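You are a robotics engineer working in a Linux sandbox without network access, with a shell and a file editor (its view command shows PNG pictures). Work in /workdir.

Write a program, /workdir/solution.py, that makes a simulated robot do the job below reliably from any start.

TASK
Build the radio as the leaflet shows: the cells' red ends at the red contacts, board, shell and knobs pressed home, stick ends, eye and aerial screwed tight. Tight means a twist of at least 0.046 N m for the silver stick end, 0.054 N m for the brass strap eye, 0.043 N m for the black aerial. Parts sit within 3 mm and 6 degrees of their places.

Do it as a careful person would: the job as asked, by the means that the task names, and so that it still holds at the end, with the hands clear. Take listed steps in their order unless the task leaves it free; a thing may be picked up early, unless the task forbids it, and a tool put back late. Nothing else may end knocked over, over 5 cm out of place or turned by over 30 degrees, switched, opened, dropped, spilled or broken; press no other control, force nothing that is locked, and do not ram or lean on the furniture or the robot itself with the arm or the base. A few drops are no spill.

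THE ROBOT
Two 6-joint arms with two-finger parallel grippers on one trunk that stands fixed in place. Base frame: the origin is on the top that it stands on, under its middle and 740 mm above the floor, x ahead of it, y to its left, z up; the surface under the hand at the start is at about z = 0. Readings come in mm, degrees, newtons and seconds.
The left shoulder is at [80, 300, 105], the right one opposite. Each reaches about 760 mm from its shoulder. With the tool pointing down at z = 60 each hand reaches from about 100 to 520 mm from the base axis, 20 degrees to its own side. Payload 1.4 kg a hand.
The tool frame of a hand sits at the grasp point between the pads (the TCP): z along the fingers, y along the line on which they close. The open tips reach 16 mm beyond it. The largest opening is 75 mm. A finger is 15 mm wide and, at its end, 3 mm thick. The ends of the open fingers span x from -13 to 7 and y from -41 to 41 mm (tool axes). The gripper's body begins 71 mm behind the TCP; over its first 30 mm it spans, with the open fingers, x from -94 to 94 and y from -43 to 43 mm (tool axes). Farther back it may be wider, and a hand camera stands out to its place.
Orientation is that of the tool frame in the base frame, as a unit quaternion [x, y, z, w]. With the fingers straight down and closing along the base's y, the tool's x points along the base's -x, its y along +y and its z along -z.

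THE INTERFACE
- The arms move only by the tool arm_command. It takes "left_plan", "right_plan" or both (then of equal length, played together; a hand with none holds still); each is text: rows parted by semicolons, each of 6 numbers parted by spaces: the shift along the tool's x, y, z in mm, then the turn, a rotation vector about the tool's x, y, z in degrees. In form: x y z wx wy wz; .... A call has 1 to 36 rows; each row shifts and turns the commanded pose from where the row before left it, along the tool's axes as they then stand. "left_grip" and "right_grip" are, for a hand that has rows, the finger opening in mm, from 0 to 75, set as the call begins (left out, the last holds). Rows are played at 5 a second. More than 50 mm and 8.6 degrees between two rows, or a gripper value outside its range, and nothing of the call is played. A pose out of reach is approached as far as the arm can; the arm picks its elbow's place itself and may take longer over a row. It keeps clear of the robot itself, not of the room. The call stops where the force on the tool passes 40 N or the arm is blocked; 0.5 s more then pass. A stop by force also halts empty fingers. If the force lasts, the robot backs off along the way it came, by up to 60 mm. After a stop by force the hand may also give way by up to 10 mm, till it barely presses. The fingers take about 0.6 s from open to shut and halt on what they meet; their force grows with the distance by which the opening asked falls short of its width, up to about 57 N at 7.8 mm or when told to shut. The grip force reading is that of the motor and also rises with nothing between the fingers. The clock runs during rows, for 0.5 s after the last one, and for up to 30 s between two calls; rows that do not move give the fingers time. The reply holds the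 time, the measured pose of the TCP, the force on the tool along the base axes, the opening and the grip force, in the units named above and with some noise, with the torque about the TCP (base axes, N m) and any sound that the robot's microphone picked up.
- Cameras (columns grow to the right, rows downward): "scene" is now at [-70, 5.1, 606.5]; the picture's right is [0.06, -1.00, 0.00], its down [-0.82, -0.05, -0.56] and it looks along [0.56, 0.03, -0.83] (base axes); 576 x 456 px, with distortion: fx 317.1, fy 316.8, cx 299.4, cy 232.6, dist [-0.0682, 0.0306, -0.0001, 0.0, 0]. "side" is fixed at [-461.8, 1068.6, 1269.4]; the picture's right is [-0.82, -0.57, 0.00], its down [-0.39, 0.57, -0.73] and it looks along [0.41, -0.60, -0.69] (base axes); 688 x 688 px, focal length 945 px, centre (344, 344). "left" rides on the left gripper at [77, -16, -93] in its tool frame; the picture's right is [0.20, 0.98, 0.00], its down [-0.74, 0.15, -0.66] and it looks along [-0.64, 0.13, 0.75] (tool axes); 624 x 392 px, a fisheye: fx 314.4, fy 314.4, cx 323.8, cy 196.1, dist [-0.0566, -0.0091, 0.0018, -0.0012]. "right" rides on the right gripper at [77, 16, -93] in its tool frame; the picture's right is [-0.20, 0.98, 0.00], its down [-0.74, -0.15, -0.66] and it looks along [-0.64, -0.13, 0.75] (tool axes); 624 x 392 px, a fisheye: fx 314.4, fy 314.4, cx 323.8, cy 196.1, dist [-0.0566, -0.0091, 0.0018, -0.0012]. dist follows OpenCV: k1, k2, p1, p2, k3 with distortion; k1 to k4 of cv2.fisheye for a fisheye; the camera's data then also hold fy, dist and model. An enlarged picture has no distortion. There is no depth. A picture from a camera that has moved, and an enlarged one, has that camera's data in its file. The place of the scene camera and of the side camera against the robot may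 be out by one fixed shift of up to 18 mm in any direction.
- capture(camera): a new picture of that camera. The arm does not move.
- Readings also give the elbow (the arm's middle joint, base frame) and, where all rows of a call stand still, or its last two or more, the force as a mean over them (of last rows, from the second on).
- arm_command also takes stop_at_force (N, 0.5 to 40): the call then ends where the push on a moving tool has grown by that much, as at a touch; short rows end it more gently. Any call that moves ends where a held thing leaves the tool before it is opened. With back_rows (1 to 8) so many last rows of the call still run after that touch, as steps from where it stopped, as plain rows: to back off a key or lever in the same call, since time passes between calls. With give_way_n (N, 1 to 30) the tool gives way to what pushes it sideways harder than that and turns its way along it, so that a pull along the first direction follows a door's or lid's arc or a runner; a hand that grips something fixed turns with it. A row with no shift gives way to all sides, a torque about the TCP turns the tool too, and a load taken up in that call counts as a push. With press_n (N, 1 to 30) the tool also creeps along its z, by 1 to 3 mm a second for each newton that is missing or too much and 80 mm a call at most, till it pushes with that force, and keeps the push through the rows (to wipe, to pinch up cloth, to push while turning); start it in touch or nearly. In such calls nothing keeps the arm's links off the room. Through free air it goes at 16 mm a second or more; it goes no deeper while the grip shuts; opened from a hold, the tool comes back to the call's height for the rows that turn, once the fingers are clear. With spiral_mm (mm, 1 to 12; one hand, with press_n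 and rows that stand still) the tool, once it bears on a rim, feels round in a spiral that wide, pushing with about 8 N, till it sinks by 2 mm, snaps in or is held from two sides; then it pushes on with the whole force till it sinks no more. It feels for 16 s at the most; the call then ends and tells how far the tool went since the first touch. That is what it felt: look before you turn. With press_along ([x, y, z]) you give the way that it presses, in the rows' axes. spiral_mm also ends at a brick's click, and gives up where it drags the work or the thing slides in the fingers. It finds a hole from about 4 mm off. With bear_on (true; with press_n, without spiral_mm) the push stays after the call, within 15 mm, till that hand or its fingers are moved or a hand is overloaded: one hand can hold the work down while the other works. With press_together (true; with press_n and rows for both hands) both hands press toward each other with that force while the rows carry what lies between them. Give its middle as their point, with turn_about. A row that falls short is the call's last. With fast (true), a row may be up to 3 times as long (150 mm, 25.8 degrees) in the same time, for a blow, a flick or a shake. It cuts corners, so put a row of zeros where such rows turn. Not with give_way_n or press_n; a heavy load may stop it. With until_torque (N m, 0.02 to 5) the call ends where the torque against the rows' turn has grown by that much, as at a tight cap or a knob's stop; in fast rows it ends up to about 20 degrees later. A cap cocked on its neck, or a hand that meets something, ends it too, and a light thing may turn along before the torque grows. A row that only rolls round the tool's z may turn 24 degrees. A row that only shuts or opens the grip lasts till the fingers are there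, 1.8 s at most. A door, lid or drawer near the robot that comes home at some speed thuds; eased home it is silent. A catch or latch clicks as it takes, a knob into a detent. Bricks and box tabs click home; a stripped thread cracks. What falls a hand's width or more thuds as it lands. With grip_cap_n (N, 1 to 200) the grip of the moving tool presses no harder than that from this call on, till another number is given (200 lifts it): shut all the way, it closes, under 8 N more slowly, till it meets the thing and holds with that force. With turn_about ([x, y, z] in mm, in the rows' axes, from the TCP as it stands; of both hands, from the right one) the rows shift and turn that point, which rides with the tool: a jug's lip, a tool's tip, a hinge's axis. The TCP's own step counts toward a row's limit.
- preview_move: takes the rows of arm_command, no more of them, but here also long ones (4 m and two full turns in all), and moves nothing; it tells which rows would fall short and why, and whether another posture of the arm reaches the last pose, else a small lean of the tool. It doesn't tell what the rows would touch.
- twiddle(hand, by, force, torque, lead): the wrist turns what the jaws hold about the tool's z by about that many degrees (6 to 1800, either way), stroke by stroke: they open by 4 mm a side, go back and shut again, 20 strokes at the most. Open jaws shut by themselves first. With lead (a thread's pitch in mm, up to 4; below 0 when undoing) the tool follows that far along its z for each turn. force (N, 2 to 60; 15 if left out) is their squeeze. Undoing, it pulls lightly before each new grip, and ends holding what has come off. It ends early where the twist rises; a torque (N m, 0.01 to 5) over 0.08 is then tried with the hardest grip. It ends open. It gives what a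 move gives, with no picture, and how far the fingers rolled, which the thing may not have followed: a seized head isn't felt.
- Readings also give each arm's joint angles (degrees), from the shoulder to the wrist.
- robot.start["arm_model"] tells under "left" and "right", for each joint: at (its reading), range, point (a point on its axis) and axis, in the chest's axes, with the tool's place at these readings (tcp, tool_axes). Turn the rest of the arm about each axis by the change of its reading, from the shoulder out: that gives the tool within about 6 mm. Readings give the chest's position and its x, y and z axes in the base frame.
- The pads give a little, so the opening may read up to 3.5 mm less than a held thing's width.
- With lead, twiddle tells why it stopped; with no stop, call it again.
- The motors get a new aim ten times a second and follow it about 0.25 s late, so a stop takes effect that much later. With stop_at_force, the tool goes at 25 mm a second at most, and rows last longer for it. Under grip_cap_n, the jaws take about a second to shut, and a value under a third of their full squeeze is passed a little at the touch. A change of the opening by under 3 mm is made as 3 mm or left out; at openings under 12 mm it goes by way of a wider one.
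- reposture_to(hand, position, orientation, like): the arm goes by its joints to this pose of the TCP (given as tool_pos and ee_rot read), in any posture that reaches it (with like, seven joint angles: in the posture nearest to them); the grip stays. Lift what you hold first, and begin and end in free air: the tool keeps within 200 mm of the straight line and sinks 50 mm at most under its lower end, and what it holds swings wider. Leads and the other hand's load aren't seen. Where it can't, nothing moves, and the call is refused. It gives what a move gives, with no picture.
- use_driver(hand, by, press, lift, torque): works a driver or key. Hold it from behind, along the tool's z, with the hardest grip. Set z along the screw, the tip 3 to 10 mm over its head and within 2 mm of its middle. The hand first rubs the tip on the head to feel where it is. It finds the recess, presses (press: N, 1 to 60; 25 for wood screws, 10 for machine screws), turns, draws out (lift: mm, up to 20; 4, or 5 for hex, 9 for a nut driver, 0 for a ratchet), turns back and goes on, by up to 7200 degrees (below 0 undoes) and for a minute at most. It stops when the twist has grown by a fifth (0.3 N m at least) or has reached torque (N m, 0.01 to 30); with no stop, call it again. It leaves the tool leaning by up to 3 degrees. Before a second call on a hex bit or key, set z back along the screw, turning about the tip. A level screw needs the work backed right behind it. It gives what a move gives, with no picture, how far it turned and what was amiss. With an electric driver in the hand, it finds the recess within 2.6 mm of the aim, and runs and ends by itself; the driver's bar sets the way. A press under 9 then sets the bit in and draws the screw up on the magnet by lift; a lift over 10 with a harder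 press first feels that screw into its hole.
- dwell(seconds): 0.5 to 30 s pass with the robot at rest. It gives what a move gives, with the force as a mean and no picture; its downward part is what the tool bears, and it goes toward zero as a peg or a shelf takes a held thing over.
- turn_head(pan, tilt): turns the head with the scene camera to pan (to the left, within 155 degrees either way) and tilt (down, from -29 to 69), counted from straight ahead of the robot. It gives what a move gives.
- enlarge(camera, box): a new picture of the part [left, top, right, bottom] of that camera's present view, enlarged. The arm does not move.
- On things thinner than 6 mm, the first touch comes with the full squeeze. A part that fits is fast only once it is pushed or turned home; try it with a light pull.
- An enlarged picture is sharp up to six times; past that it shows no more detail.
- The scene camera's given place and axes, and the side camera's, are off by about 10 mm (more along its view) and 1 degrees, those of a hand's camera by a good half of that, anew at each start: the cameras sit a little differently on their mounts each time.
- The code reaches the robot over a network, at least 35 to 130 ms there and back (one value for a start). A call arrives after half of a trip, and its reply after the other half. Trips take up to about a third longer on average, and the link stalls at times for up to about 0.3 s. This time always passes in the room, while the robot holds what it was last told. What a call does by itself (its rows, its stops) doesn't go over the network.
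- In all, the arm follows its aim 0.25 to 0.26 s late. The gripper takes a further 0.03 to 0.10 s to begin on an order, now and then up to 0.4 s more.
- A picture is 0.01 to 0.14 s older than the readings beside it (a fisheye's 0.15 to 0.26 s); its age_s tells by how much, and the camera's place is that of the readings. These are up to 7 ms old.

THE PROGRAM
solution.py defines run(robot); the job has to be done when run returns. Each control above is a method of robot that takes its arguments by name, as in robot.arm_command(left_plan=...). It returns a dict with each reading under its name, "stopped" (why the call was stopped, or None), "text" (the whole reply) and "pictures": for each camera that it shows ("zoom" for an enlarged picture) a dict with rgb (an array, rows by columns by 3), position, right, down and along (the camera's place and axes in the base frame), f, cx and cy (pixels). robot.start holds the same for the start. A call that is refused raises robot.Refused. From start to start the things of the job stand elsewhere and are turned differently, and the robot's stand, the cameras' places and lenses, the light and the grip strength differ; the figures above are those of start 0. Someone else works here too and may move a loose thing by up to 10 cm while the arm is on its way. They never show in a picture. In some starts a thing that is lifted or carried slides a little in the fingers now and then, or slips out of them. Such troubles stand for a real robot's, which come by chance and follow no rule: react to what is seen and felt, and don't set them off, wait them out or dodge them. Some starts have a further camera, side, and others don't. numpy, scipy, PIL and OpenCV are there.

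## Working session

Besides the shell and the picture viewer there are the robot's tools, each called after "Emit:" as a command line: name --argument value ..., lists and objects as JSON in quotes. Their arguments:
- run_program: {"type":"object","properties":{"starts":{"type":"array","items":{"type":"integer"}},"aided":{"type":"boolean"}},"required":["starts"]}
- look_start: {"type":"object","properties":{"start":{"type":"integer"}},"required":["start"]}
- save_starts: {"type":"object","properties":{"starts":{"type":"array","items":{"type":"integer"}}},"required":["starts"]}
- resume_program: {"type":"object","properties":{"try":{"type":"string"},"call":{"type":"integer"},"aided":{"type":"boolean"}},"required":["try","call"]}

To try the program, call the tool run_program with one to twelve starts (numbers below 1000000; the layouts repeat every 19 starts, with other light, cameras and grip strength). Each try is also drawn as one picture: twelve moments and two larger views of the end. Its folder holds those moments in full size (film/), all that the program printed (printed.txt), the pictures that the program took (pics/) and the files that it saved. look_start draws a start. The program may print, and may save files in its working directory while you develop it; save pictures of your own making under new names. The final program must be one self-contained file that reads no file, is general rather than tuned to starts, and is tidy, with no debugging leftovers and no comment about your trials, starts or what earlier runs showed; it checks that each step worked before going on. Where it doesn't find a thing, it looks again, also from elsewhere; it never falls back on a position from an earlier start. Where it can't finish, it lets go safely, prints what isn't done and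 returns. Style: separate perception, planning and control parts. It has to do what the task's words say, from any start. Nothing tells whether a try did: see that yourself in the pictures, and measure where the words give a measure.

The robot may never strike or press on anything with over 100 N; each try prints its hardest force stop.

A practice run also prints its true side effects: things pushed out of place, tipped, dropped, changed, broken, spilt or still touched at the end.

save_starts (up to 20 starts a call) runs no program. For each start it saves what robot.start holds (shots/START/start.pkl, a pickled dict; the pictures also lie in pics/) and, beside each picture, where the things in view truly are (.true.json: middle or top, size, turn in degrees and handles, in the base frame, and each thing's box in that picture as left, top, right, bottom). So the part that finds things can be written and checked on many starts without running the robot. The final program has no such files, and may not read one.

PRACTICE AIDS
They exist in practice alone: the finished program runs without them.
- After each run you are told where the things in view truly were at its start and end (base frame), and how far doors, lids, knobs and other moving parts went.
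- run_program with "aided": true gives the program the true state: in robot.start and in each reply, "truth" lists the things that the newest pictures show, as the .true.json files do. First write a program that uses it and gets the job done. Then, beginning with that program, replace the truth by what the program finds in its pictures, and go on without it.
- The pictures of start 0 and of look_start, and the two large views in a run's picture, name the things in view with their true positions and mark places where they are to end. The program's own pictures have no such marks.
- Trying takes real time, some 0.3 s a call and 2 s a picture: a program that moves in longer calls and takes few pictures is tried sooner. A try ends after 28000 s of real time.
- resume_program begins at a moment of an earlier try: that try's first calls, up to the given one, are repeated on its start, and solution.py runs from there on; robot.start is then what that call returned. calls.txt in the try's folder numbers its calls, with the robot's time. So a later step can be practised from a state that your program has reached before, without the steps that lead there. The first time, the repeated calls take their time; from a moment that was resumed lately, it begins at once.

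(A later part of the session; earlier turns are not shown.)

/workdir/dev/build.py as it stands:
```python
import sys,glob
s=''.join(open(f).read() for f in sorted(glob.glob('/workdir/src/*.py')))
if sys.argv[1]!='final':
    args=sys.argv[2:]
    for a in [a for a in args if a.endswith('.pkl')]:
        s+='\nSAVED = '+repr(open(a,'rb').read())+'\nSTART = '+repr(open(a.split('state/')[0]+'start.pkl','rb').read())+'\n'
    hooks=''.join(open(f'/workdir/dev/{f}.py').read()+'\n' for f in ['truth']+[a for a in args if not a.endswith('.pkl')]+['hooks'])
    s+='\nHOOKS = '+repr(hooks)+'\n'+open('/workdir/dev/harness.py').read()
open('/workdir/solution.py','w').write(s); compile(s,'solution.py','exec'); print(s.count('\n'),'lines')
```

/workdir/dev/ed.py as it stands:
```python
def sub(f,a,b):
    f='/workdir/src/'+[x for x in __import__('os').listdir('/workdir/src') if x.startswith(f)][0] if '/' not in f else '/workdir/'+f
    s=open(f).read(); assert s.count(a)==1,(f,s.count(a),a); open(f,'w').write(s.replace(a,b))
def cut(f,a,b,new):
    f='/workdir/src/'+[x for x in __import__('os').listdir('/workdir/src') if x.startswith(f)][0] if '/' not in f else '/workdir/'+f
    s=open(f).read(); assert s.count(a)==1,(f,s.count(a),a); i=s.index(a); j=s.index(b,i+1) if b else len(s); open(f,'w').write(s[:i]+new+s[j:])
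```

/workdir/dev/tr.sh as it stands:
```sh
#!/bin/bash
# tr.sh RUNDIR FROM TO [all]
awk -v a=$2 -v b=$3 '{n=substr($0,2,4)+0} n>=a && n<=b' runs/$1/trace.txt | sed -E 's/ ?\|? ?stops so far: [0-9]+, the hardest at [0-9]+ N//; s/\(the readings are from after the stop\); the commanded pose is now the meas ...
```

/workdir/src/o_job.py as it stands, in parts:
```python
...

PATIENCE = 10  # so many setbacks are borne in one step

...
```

```bash
cd /workdir && W=190 dev/tr.sh 027_start121 1085 1135 all | head -75
```

```text
[1085 1615.6] . l arm_com 3 {'stop_at_force': 15} [369.51 120.06 51.56] F [-2.7, -1.2, 25.4] w 19.0 41.3 
[1086 1615.6] held switch 0.72 moved [ 0.05 -0.03 -0.32] [0.09 0.57 0.21] vs truth [-1.5 6.7 2.3]
[1086 1615.6] radio seen off by [-0.28 -1.7 -2.86] [-0.46 -0.07 0.08] 
[1086 1615.6] MISS switch [ 0.55 4.61 12.99] [ 0.2 -0.33 1.09]
[1087 1617.3] . l arm_com 4 {'stop_at_force': 15} [369.54 119.05 51.42] F [-1.8, -1.8, 26.8] w 19.0 41.2 
[1088 1617.3] held switch 0.72 moved [ 0.04 -0.01 -0.11] [0.02 0.4 0.18] vs truth [-1.5 5.7 2.6]
[1088 1617.3] radio seen off by [-0.24 -2.8 -4.2 ] [-0.02 0.1 0.35] 
[1088 1617.3] MISS switch [ 0.62 5.08 14.32] [ 0.58 -0.01 0.15]
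[1089 1619.0] . l arm_com 4 {'stop_at_force': 15} [369.34 117.92 51.74] F [-1.9, -1.0, 26.9] w 19.0 41.8 
[1090 1619.0] held switch 0.72 moved [ 0.01 -0.04 -0.11] [-0.03 0.15 0.19] vs truth [-1.2 4.9 2.8]
[1090 1619.0] radio seen off by [-0.23 -0.91 -2.42] [-0.73 0.64 0.28] 
[1090 1619.0] MISS switch [ 0.5 2.35 12.98] [ 0.54 -0.91 -0.2 ]
[1091 1620.5] . l arm_com 2 [368.63 117.36 50.63] F [-1.8, 0.1, 28.0] w 19.0 41.3 
[1092 1621.5] . l arm_com 2 [368.29 116.91 50.76] F [0.0, -0.7, 29.5] w 19.0 40.7 
[1093 1622.5] . l arm_com 2 [368.45 115.53 50.14] F [-1.4, 0.9, 28.1] w 19.0 40.4 
[1094 1623.4] . l arm_com 2 [367.98 115.85 49.6 ] F [-1.2, 0.7, 28.3] w 19.0 41.0 
[1095 1624.4] . l arm_com 2 [367.6 115.67 50.1 ] F [0.3, -0.1, 30.4] w 19.0 41.8 
[1096 1625.3] . l arm_com 2 [367.63 115.38 50.11] F [-0.3, -0.7, 29.7] w 19.0 41.2 
[1097 1626.3] . l arm_com 2 [367.63 115.28 50.11] F [-0.2, -0.8, 29.9] w 19.0 41.5 
[1098 1626.3] held switch 0.73 moved [ 0.02 0.02 -0.15] [0.28 0.17 0.2 ] vs truth [-3.1 3.4 1.2]
[1098 1626.3] radio seen off by [0. 0. 0.] [0. 0. 0.] NOFIT
[1098 1626.3] MISS switch [-1.14 -0.38 9.14] [ 2.75 -0.68 0.17]
[1099 1627.9] . l arm_com 3 {'stop_at_force': 15} [369.91 116.97 51.25] F [-1.9, -0.5, 28.2] w 19.0 41.6 
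[1100 1627.9] held switch 0.73 moved [ 0.01 -0.01 0.01] [0.06 0.18 0.12] vs truth [-2. 2.4 2.6]
[1100 1627.9] radio seen off by [-0.71 -0.81 -4.31] [-0.08 0.11 0.17] 
[1100 1627.9] MISS switch [ 0.68 -0.64 14.49] [ 0.23 -0.4 -0.08]
[1101 1629.4] . l arm_com 2 [369.55 117.16 49.15] F [-2.0, 0.7, 28.7] w 19.0 41.1 
[1102 1630.4] . l arm_com 2 [369.55 117.35 47.88] F [-2.1, 0.7, 29.4] w 19.0 41.8 
[1103 1631.3] . l arm_com 2 [370.17 117.05 48.01] F [-1.5, 0.5, 29.1] w 19.0 41.6 
[1104 1632.3] . l arm_com 2 [369.57 117.44 48.33] F [-0.7, 0.0, 30.3] w 19.0 41.5 
[1105 1633.3] . l arm_com 2 [370.47 116.47 48.2 ] F [-1.8, 1.2, 30.6] w 19.0 41.5 
[1106 1633.3] held switch 0.73 moved [ 0.02 0.02 -0.02] [0.09 0.19 0.11] vs truth [-2. 3.3 -0.7]
[1106 1633.3] radio seen off by [0. 0. 0.] [0. 0. 0.] NOFIT
[1106 1633.3] MISS switch [ 0.52 -1.36 7.18] [0.64 0.24 0.29]
[1107 1634.8] . l arm_com 2 [370.42 116.21 49.88] F [-2.0, 0.9, 28.0] w 19.0 41.3 
[1108 1635.7] . l arm_com 2 [370.59 116.88 51.06] F [-1.9, 0.1, 29.3] w 19.0 41.3 
[1109 1636.7] . l arm_com 2 [370.01 116.41 51.26] F [0.2, -0.1, 27.9] w 19.0 41.6 
[1110 1637.7] . l arm_com 2 [370.49 116.4 51.63] F [-0.7, 0.5, 27.5] w 19.0 41.8 
[1111 1637.7] held switch 0.72 moved [ 0. 0.01 -0.06] [ 0.02 -0.02 0.06] vs truth [-2. 3.1 2.8]
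[1111 1637.7] radio seen off by [-0.02 -0.84 -4.13] [-0.02 -0.01 0.13] 
[1111 1637.7] MISS switch [ 0.97 -1.02 14.74] [-0.07 -0.64 0.26]
[1112 1639.0] . l arm_com 2 [370.3 116.39 49.7 ] F [-2.5, 1.0, 29.3] w 19.0 41.1 
[1113 1640.0] . l arm_com 2 [370.63 116.48 48.14] F [-2.7, 1.4, 28.8] w 19.0 41.4 
[1114 1641.0] . l arm_com 2 [370.15 116.48 47.33] F [-2.4, 1.7, 30.2] w 19.0 41.3 
[1115 1641.0] held switch 0.73 moved [ 0.01 -0.01 0.05] [-0.01 0.16 0.04] vs truth [-2.4 3.1 -1.5]
[1115 1641.0] radio seen off by [0. 0. 0.] [0. 0. 0.] NOFIT
[1115 1641.0] MISS switch [ 0.17 -1.74 6.3 ] [0.17 0.09 0.35]
[1115 1641.0] carry_over 0
[1116 1642.9] . l arm_com 3 [371.93 108.79 55.29] F [-3.5, 3.2, 2.8] w 19.0 41.4 
[1116 1642.9] SETBACK carry_over the left arm stopped short: out of reach
[1116 1642.9] SETBACK aim the left arm stopped short: out of reach
[1116 1642.9] SETBACK insert the left arm stopped short: out of reach
[1116 1642.9] FAILED switch the left arm stopped short: out of reach
[1116 1642.9] recover 0
[1117 1643.7] . l arm_com 1 {'grip_cap_n': 45.0, 'left_grip': 0.0} [371.93 108.59 55.29] F [-3.7, 2.3, 2.9] w 19.0 41.3 
[1118 1645.2] . l arm_com 5 [378.97 103.46 80.04] F [0.0, 0.7, -1.4] w 19.0 41.4 
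[1119 1645.2] held switch 0.81 moved [0.04 0.09 0.28] [-0.02 -0.02 -0.17] vs truth [-2.6 1.2 6.5]
[1119 1645.2] set_down 0
[1120 1653.3] . l arm_com 26 [321.65 217.96 58.87] F [-0.2, 0.1, 0.6] w 19.0 41.5 
[1121 1653.3] held switch 0.81 moved [ 0. 0.03 -0.04] [-0.07 -0.12 -0.17] vs truth [-2.7 -5.7 8.2]
[1122 1654.8] . l arm_com 3 [320.34 221.04 45.02] F [1.6, 0.1, 4.6] w 19.0 41.8 
[1123 1656.4] . l arm_com 5 {'stop_at_force': 15} [319.47 219.76 44.98] F [-1.3, 1.4, 3.3] w 19.0 41.6 stopped in row 5 (left hand): the force on the tool changed by as much as was asked; th
[1124 1657.4] . l arm_com 1 {'left_grip': 25.0} [319.28 219.77 44.39] F [-0.4, 0.0, 1.7] w 24.8 0.2 
[1125 1659.2] . l arm_com 6 [321.21 223.31 87.44] F [0.1, -1.1, -2.2] w 24.8 0.0 
[1126 1660.9] . l arm_com 6 [322.74 227.59 132.28] F [0.0, -0.1, -1.0] w 24.8 0.0 
[1126 1660.9] survey
[1127 1666.4] . l arm_com 24 [342.08 361.93 431.24] F [0.6, -0.3, 1.4] w 24.8 0.0 
[1135 1666.4] STEP switch 0
[1135 1666.4] line_up switch 0
[1135 1666.4] leg left slant 0 last True cost 7.1 take [322. 222. 36.] put [368. 119. 40.] q [ 23. 10. 115. 53. 91. -29.]
```

```bash
cd /workdir && W=190 dev/tr.sh 027_start121 560 1010 | grep -v "radio seen\|MISS\|held " | head -130
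```

```text
[ 560 894.0] . l arm_com 9 {'stop_at_force': 15} [311.47 359.93 44.05] F [-0.5, 0.4, 0.8] w 47.3 0.1 
[ 562 896.2] . l arm_com 1 {'grip_cap_n': 45.0, 'left_grip': 0.0} [311.16 361.85 42.66] F [-0.1, 0.1, -0.8] w 36.7 41.8 
[ 564 897.9] insert 0
[ 564 897.9] carry_over 0
[ 565 903.5] recover 0
[ 566 904.3] . l arm_com 1 {'grip_cap_n': 45.0, 'left_grip': 0.0} [296.87 113.23 118.17] F [-0.1, -1.0, 0.6] w 0.7 0.0 
[ 566 904.3] SETBACK recover the front shell has slipped out
[ 566 904.3] recover 0
[ 566 904.3] survey
[ 603 910.9] found [('front shell', [373.0, 181.0, 40.0]), ('strap eye', [244.0, 24.0, 39.0]), ('knob', [192.0, 176.0, 8.0]), ('knob', [280.0, 180.0, 16.0]), ('stick end', [336.0, -358.0, 14
[ 605 910.9] hunt
[ 605 910.9] STEP front shell 0
[ 605 910.9] check cell
[ 606 910.9] seated cell [ 0.03 -0.28 -0.9 1.64] 0.88 seat vs truth [1. 0.8 0.5]
[ 606 910.9] check cell
[ 607 910.9] seated cell [-0.04 -0.37 -0.05 0.6 ] 0.88 seat vs truth [-0. 0.8 0.5]
[ 607 910.9] check radio module
[ 608 910.9] seated radio module [-0.04 -0.2 0.49 0.27] 0.83 seat vs truth [ 0. 0. -0.4]
[ 608 910.9] check display
[ 609 910.9] seated display [-0.03 0.03 0.83 0.65] 0.91 seat vs truth [ 0. -0. -0.1]
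[ 609 910.9] check red gimbal
[ 610 910.9] seated red gimbal [-0.2 0.21 -0.45 1.54] 0.8 seat vs truth [ 1. 0. -0.4]
[ 610 910.9] check blue gimbal
[ 611 910.9] seated blue gimbal [-0.17 0.24 -0.33 1.11] 0.78 seat vs truth [ 1. -0. -0.4]
[ 611 910.9] check switch
[ 612 910.9] seated switch [-0.04 -0.12 1.12 0.76] 0.82 seat vs truth [ 0. -0. 0.1]
[ 612 910.9] check switch
[ 613 910.9] seated switch [ 0.03 -0.15 -0.27 0.36] 0.24 seat vs truth [1. 0. 0.1]
[ 615 947.8] seated switch [0. 0. 0. 0.] 0.0 seat vs truth [1. 0. 0.1]
[ 615 947.8] SETBACK check the switch is not on its seat
[ 615 947.8] FAILED front shell the switch is not on its seat
[ 615 947.8] recover 0
[ 615 947.8] survey
[ 653 954.3] found [('switch', [368.0, 119.0, 36.0]), ('front shell', [373.0, 181.0, 40.0]), ('strap eye', [255.0, 16.0, 50.0]), ('knob', [192.0, 176.0, 8.0]), ('knob', [280.0, 180.0, 16.0])
[ 654 954.3] hunt
[ 654 954.3] STEP switch 0
[ 654 954.3] line_up switch 0
[ 654 954.3] leg None
[ 654 954.3] make_way switch False
[ 657 986.7] . r dwell 2 {'seconds': 1} [ 330.98 -252.97 457.9 ] F [-0.1, 0.5, -0.4] w 25.2 0.0 
[ 658 986.7] SETBACK make_way the switch is not where it was
[ 658 986.7] SETBACK line_up the switch is not where it was
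[ 658 986.7] FAILED switch the switch is not where it was
[ 658 986.7] recover 0
[ 658 986.7] survey
[ 689 993.3] found [('switch', [351.0, -26.0, 60.0]), ('front shell', [373.0, 181.0, 40.0]), ('strap eye', [243.0, 24.0, 38.0]), ('knob', [192.0, 176.0, 8.0]), ('knob', [280.0, 180.0, 16.0])
[ 691 993.3] hunt
[ 691 993.3] STEP switch 0
[ 691 993.3] line_up switch 0
[ 691 993.3] leg None
[ 691 993.3] make_way switch False
[ 694 1015.1] . r dwell 2 {'seconds': 1} [318.86 -80.71 240.32] F [0.8, 0.0, 0.7] w 75.1 0.1 
[ 695 1015.1] SETBACK make_way the switch is not where it was
[ 695 1015.1] SETBACK line_up the switch is not where it was
[ 695 1015.1] FAILED switch the switch is not where it was
[ 695 1015.1] recover 0
[ 695 1015.1] survey
[ 740 1022.9] found [('switch', [339.0, -26.0, 46.0]), ('front shell', [373.0, 181.0, 40.0]), ('knob', [192.0, 176.0, 8.0]), ('knob', [280.0, 180.0, 16.0]), ('stick end', [336.0, -358.0, 14.
[ 741 1022.9] hunt
[ 757 1067.4] found [('switch', [339.0, -26.0, 46.0]), ('front shell', [373.0, 181.0, 40.0]), ('strap eye', [243.0, 6.0, 40.0]), ('knob', [192.0, 176.0, 8.0]), ('knob', [280.0, 180.0, 16.0])
[ 758 1067.4] STEP switch 0
[ 758 1067.4] line_up switch 0
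[ 758 1067.4] leg None
[ 758 1067.4] make_way switch False
[ 761 1094.7] . r dwell 2 {'seconds': 1} [ 285.82 -116.66 164.42] F [1.4, 0.6, 0.9] w 75.1 0.1 
[ 762 1094.7] SETBACK make_way the switch is not where it was
[ 762 1094.7] SETBACK line_up the switch is not where it was
[ 762 1094.7] FAILED switch the switch is not where it was
[ 762 1094.7] recover 0
[ 762 1094.7] survey
[ 807 1103.3] found [('front shell', [373.0, 181.0, 40.0]), ('knob', [192.0, 176.0, 8.0]), ('knob', [280.0, 180.0, 16.0]), ('stick end', [336.0, -358.0, 14.0]), ('stick end', [409.0, -291.0,
[ 807 1103.3] hunt
[ 828 1151.6] found [('front shell', [373.0, 181.0, 40.0]), ('strap eye', [246.0, 69.0, 40.0]), ('knob', [192.0, 176.0, 8.0]), ('knob', [280.0, 180.0, 16.0]), ('stick end', [336.0, -358.0, 1
[ 838 1184.2] found [('front shell', [373.0, 181.0, 40.0]), ('strap eye', [246.0, 69.0, 40.0]), ('knob', [192.0, 176.0, 8.0]), ('knob', [280.0, 180.0, 16.0]), ('stick end', [336.0, -358.0, 1
[ 849 1193.2] found [('front shell', [373.0, 181.0, 40.0]), ('strap eye', [246.0, 69.0, 40.0]), ('knob', [192.0, 176.0, 8.0]), ('knob', [280.0, 180.0, 16.0]), ('stick end', [336.0, -358.0, 1
[ 853 1206.5] found [('front shell', [373.0, 181.0, 40.0]), ('strap eye', [246.0, 69.0, 40.0]), ('knob', [192.0, 176.0, 8.0]), ('knob', [280.0, 180.0, 16.0]), ('stick end', [336.0, -358.0, 1
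[ 855 1210.9] found [('front shell', [373.0, 181.0, 40.0]), ('strap eye', [246.0, 69.0, 40.0]), ('knob', [192.0, 176.0, 8.0]), ('knob', [280.0, 180.0, 16.0]), ('stick end', [336.0, -358.0, 1
[ 857 1213.6] found [('front shell', [373.0, 181.0, 40.0]), ('strap eye', [246.0, 69.0, 40.0]), ('knob', [192.0, 176.0, 8.0]), ('knob', [280.0, 180.0, 16.0]), ('stick end', [336.0, -358.0, 1
[ 859 1216.0] found [('front shell', [373.0, 181.0, 40.0]), ('strap eye', [246.0, 69.0, 40.0]), ('knob', [192.0, 176.0, 8.0]), ('knob', [280.0, 180.0, 16.0]), ('stick end', [336.0, -358.0, 1
[ 864 1227.1] found [('front shell', [373.0, 181.0, 40.0]), ('strap eye', [246.0, 69.0, 40.0]), ('knob', [192.0, 176.0, 8.0]), ('knob', [280.0, 180.0, 16.0]), ('stick end', [336.0, -358.0, 1
[ 873 1232.2] found [('front shell', [373.0, 181.0, 40.0]), ('strap eye', [246.0, 69.0, 40.0]), ('knob', [192.0, 176.0, 8.0]), ('knob', [280.0, 180.0, 16.0]), ('stick end', [336.0, -358.0, 1
[ 876 1250.3] found [('front shell', [373.0, 181.0, 40.0]), ('strap eye', [246.0, 69.0, 40.0]), ('knob', [192.0, 176.0, 8.0]), ('knob', [280.0, 180.0, 16.0]), ('stick end', [336.0, -358.0, 1
[ 880 1262.8] found [('front shell', [373.0, 181.0, 40.0]), ('strap eye', [246.0, 69.0, 40.0]), ('knob', [192.0, 176.0, 8.0]), ('knob', [280.0, 180.0, 16.0]), ('stick end', [336.0, -358.0, 1
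[ 880 1262.8] STEP switch 0
[ 880 1262.8] survey
[ 911 1270.0] found [('switch', [351.0, -26.0, 60.0]), ('front shell', [373.0, 181.0, 40.0]), ('strap eye', [241.0, 75.0, 38.0]), ('knob', [192.0, 176.0, 8.0]), ('knob', [280.0, 180.0, 16.0]
[ 913 1270.0] hunt
[ 913 1270.0] line_up switch 0
[ 913 1270.0] leg None
[ 913 1270.0] make_way switch False
[ 916 1299.7] . r dwell 2 {'seconds': 1} [319.47 -80.35 242.37] F [0.5, 0.0, 1.4] w 75.1 0.0 
[ 917 1299.7] SETBACK make_way the switch is not where it was
[ 917 1299.7] SETBACK line_up the switch is not where it was
[ 917 1299.7] FAILED switch the switch is not where it was
[ 917 1299.7] recover 0
[ 917 1299.7] survey
[ 962 1307.7] found [('switch', [349.0, -26.0, 43.0]), ('front shell', [373.0, 181.0, 40.0]), ('strap eye', [254.0, 16.0, 50.0]), ('knob', [192.0, 176.0, 8.0]), ('knob', [280.0, 180.0, 16.0]
[ 964 1307.7] hunt
[ 964 1307.7] STEP switch 0
[ 964 1307.7] line_up switch 0
[ 964 1307.7] leg None
[ 964 1307.7] make_way switch False
[ 966 1361.3] saw switch 0.43 [350. -29.7 44.4] up [-0.03 0.99 -0.13] vs truth [-19.4 -2.7 8.4]
[ 966 1361.3] leg None
[ 966 1361.3] make_way switch False
[ 966 1361.3] line_up aerial 0
[ 966 1361.3] leg right slant 15 last False cost 29.5 take [ 452. -103. 28.] put [148. -3. 20.] q [ 26. 42. 68. 64. 100. 36.]
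[ 968 1373.1] saw aerial 0.67 [ 455.6 -104.5 48. ] up [0.01 0. 1. ] vs truth [ 1.5 -1.5 0. ]
[ 968 1373.1] leg right slant 15 last False cost 26.7 take [ 452. -104. 28.] put [148. -3. 20.] q [ 26. 39. 74. 59. 103. 36.]
[ 968 1373.1] take aerial
[ 970 1378.3] . r arm_com 8 {'stop_at_force': 15} [ 451.72 -101.94 31.6 ] F [-0.3, 0.2, 0.6] w 23.8 0.1 
[ 972 1380.6] . r arm_com 1 {'grip_cap_n': 45.0, 'right_grip': 0.0} [ 453.68 -104.73 28.16] F [3.0, 2.3, 2.3] w 12.2 41.9 
[ 974 1382.2] set_down 0
[ 978 1390.5] . r arm_com 4 {'stop_at_force': 15} [147.34 -2.24 19.93] F [1.1, -0.7, 0.5] w 12.2 40.7 
[ 980 1393.2] leg None
[ 980 1393.2] make_way switch False
[ 980 1393.2] line_up front shell 0
[ 980 1393.2] leg left slant 0 last False cost 29.7 take [338. 142. 75.] put [340. 301. 42.] q [ 27. 23. 90. 69. 77. -18.]
[ 983 1413.0] saw front shell 0.65 [371.7 179.8 39.5] up [-0.01 -0.24 0.97] vs truth [-1.7 -0.4 0.5]
[ 983 1413.0] leg left slant 0 last False cost 26.7 take [337. 141. 75.] put [340. 301. 42.] q [ 27. 23. 90. 69. 77. -18.]
[ 983 1413.0] take front shell
[ 985 1420.0] . l arm_com 8 {'stop_at_force': 15} [336.57 140.91 76.74] F [2.4, 0.1, 0.7] w 47.6 0.0 
[ 987 1422.1] . l arm_com 1 {'grip_cap_n': 45.0, 'left_grip': 0.0} [336.31 139.97 74.92] F [-2.8, 0.5, 0.2] w 36.7 39.9 
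[ 989 1423.8] set_down 0
[ 993 1430.5] . l arm_com 5 {'stop_at_force': 15} [339.37 301.7 43.3 ] F [3.5, -1.4, 2.4] w 36.7 40.2 
[ 995 1433.2] leg right slant 52 last False cost 29.8 take [347. -30. 55.] put [ 150. -102. 29.] q [ 51. 10. 117. 21. 123. 35.]
[ 999 1450.3] . r dwell 2 {'seconds': 1} [314.34 -30.67 88.39] F [0.4, 0.5, 0.9] w 40.5 0.0 
[1000 1450.3] saw switch 0.6 [423.8 -29.6 15.3] up [1. 0. 0.] vs truth [ 54.5 -3.3 -20.7]
[1000 1450.3] leg left slant 108 last False cost 44.2 take [413. -30. 28.] put [154. -90. 20.] q [ 46. 44. 65. 55. 103. 42.]
[1003 1468.3] saw switch 0.18 [366.6 -29.7 41. ] up [ 0.98 0.04 -0.19] vs truth [-2.7 -2.8 5. ]
```

```bash
cd /workdir && export PYTHONPATH=$PYTHONPATH:/workdir/dev OMP_NUM_THREADS=1 OPENBLAS_NUM_THREADS=1 && python - <<'E'
from ed import *
sub('o_','PATIENCE = 10 ','PATIENCE = 12 ')
E
python dev/build.py dev && (timeout 500 python dev/fake.py 6 > tmp/fake6.txt 2>&1 &) ; timeout 500 python dev/fake.py 3 > tmp/fake3.txt 2>&1; sleep 20; tail -5 tmp/fake3.txt | cut -c1-200; tail -5 tmp/fake6.txt | cut -c1-200
```

```text
3014 lines
   leg right 52 False 29.1
   leg left 0 True 4.3
aerial 535 954
   leg left 0 True 7.5
580 1073.5999999999956
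   leg right 52 False 29.6
   leg left 0 True 4.9
aerial 494 887
   leg left 15 True 15.0
539 1008.5999999999968
```

```bash
cd /workdir && cat dev/harness.py | cut -c1-240 | head -90
```

```text
# ---------------- development harness ----------------
import pickle, time, os, traceback
np.set_printoptions(precision=2, suppress=True, linewidth=200)
TRACE = open('trace.txt', 'w'); STATE = dict(n=0, pics=0, t0=time.time(), depth=0, builder=None, truth=None, t=0)
def note(*a):
    print(f'[{STATE["n"]:4d} {STATE["t"]:6.1f}]' + ' ' * STATE['depth'], *a, file=TRACE, flush=True)
SKIP = ('stops so far', 'stopped in row', 't:', 'left_', 'right_', 'chest', 'head pan', 'left joints allow', 'right joints allow')
def slim(d): return {**d, 'pictures': {k: {**v, 'rgb': np.zeros(v['rgb'].shape[:2] + (0,), np.uint8)} for k, v in d['pictures'].items()}}
class Spy:
    def __init__(s, r): s.r = r; s.start = pickle.loads(START) if 'START' in G else r.start; pickle.dump(slim(s.start), open('start.pkl', 'wb')); s.Refused = r.Refused; STATE['truth'] = r.start.get('truth')
    def __getattr__(s, name):
        def f(**k):
            STATE['n'] += 1
            try: r = getattr(s.r, name)(**k)
            except s.r.Refused as e: note('REFUSED', name, e); raise
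            STATE['t'] = r.get('t', STATE['t'])
            if r.get('truth'): STATE['truth'] = r['truth']
            if name in ('enlarge', 'capture'): STATE['data'] = r['pictures']; return r
            h = k.get('hand') or ('left' if 'left_plan' in k else 'right')
            extra = ' | '.join(l for l in r['text'].split('\n') if not l.startswith(SKIP))
            opts = {a: (round(v, 2) if isinstance(v, float) else v) for a, v in k.items() if not a.endswith('plan') and a != 'press_along'}
            if name == 'preview_move' or h + '_tool_pos' not in r: note(' .', name, extra); return r
            b = STATE['builder']; p = pose(r[h + '_tool_pos'], Rotation.from_quat(r[h + '_ee_rot']).as_matrix())
            T = p
            if b: hd = list(b.rig.hands.values())[h == 'right']; q = hd.ideal.backward(p); T = hd.arm.forward(q + hd.arm.sag(q))
            note(' .', h[0], name[:7], k.get(h + '_plan', ';').count(';') + 1, opts or '', T[:3, 3], 'F', r[h + '_force'], *(['M', r[h + '_torque'], 'roll', r[h + '_joint angles'][-1]] if 'until_torque' in k or STATE.get('M') else []), 'w',
            return r
        return f
def shot(pic, items, text, hiders=()):
    STATE['pics'] += 1; im = np.clip(255 * (pic.rgb / 255.) ** (1 / 1.3), 0, 255).astype(np.uint8)
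    for k, (sh, T) in enumerate(items):
        for p in Outline(pic, sh, T, hiders, limit=2000).pixels:
            cv2.circle(im, tuple(np.round(p * 16).astype(int)), 9, [(255, 0, 255), (0, 255, 255), (255, 255, 0)][k % 3], -1, cv2.LINE_AA, 4)
    for c, w in (((0, 0, 0), 4), ((255, 255, 0), 1)): cv2.putText(im, f'{STATE["n"]} {text}', (3, 20), 0, .7, c, w)
    os.makedirs('look', exist_ok=True); cv2.imwrite(f'look/{STATE["n"]:04d}_{STATE["pics"]:03d}.jpg', im[..., ::-1])
def keep(tag, pic, **more):
    os.makedirs('keep', exist_ok=True)
    d = dict(tag=tag, jpg=cv2.imencode('.jpg', pic.rgb, [1, 97])[1], f=pic.f, centre=pic.centre, T=pic.T, tool=getattr(pic, 'tool', None), read=getattr(pic, 'read', None), truth=STATE['truth'], n=STATE['n'], **more)
    b = STATE['builder']
    if b and b.bench: d.update(radio=b.bench.radio, parts=[(p.kind.name, p.T, p.seat) for p in b.bench.parts], widths=[h.width for h in b.rig.hands.values()])
    pickle.dump(d, open(f'keep/{STATE["n"]:04d}_{tag}.pkl', 'wb'))
def after(owner, name):
    def deco(g):
        f = owner[name] if isinstance(owner, dict) else getattr(owner, name)
        def w(*a, **k):
            r = f(*a, **k); g(r, *a, **k); return r
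        owner.__setitem__(name, w) if isinstance(owner, dict) else setattr(owner, name, w)
    return deco
def traced(cls, name):
    f = getattr(cls, name)
    def w(s, *a, **k):
        note(name, *[x.kind.name if isinstance(x, Part) else x.name if isinstance(x, Kind) else x for x in a if isinstance(x, (Part, Kind, int))]); STATE['depth'] += 1
        try: return f(s, *a, **k)
        except Setback as e: note('SETBACK', name, e); raise
        except Exception as e:
            if not getattr(e, 'told', 0): e.told = 1; note('BUG', traceback.format_exc()); print('BUG', name, repr(e))
            raise
        finally: STATE['depth'] -= 1
    setattr(cls, name, w)
def off_truth(kind, T):
    c = apply(STATE.get('to_true', np.eye(4)) @ T, kind.middle); d = [c - t['centre'] for t in STATE['truth'] or [] if kind.name in t['name']]
    return min(d, key=norm).round(1) if d else None
G = globals()
exec(HOOKS)
_run = run
def run(robot):
    _init = Builder.__init__
    def init(s, r): _init(s, r); STATE['builder'] = s
    Builder.__init__ = init
    try: (G.get('dev_run') or _run)(Spy(robot))
    except Exception: note(traceback.format_exc()); print(traceback.format_exc()[-700:])
    print('real', round(time.time() - STATE['t0']), 'cpu', round(time.process_time()))
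```

```bash
cd /workdir && rm -rf tmp/src_028 && cp -r src tmp/src_028; df -h /workdir | tail -1; du -sh runs
```

```text
/dev/vda        252G   12G   70G  14% /
9.6G	runs
```

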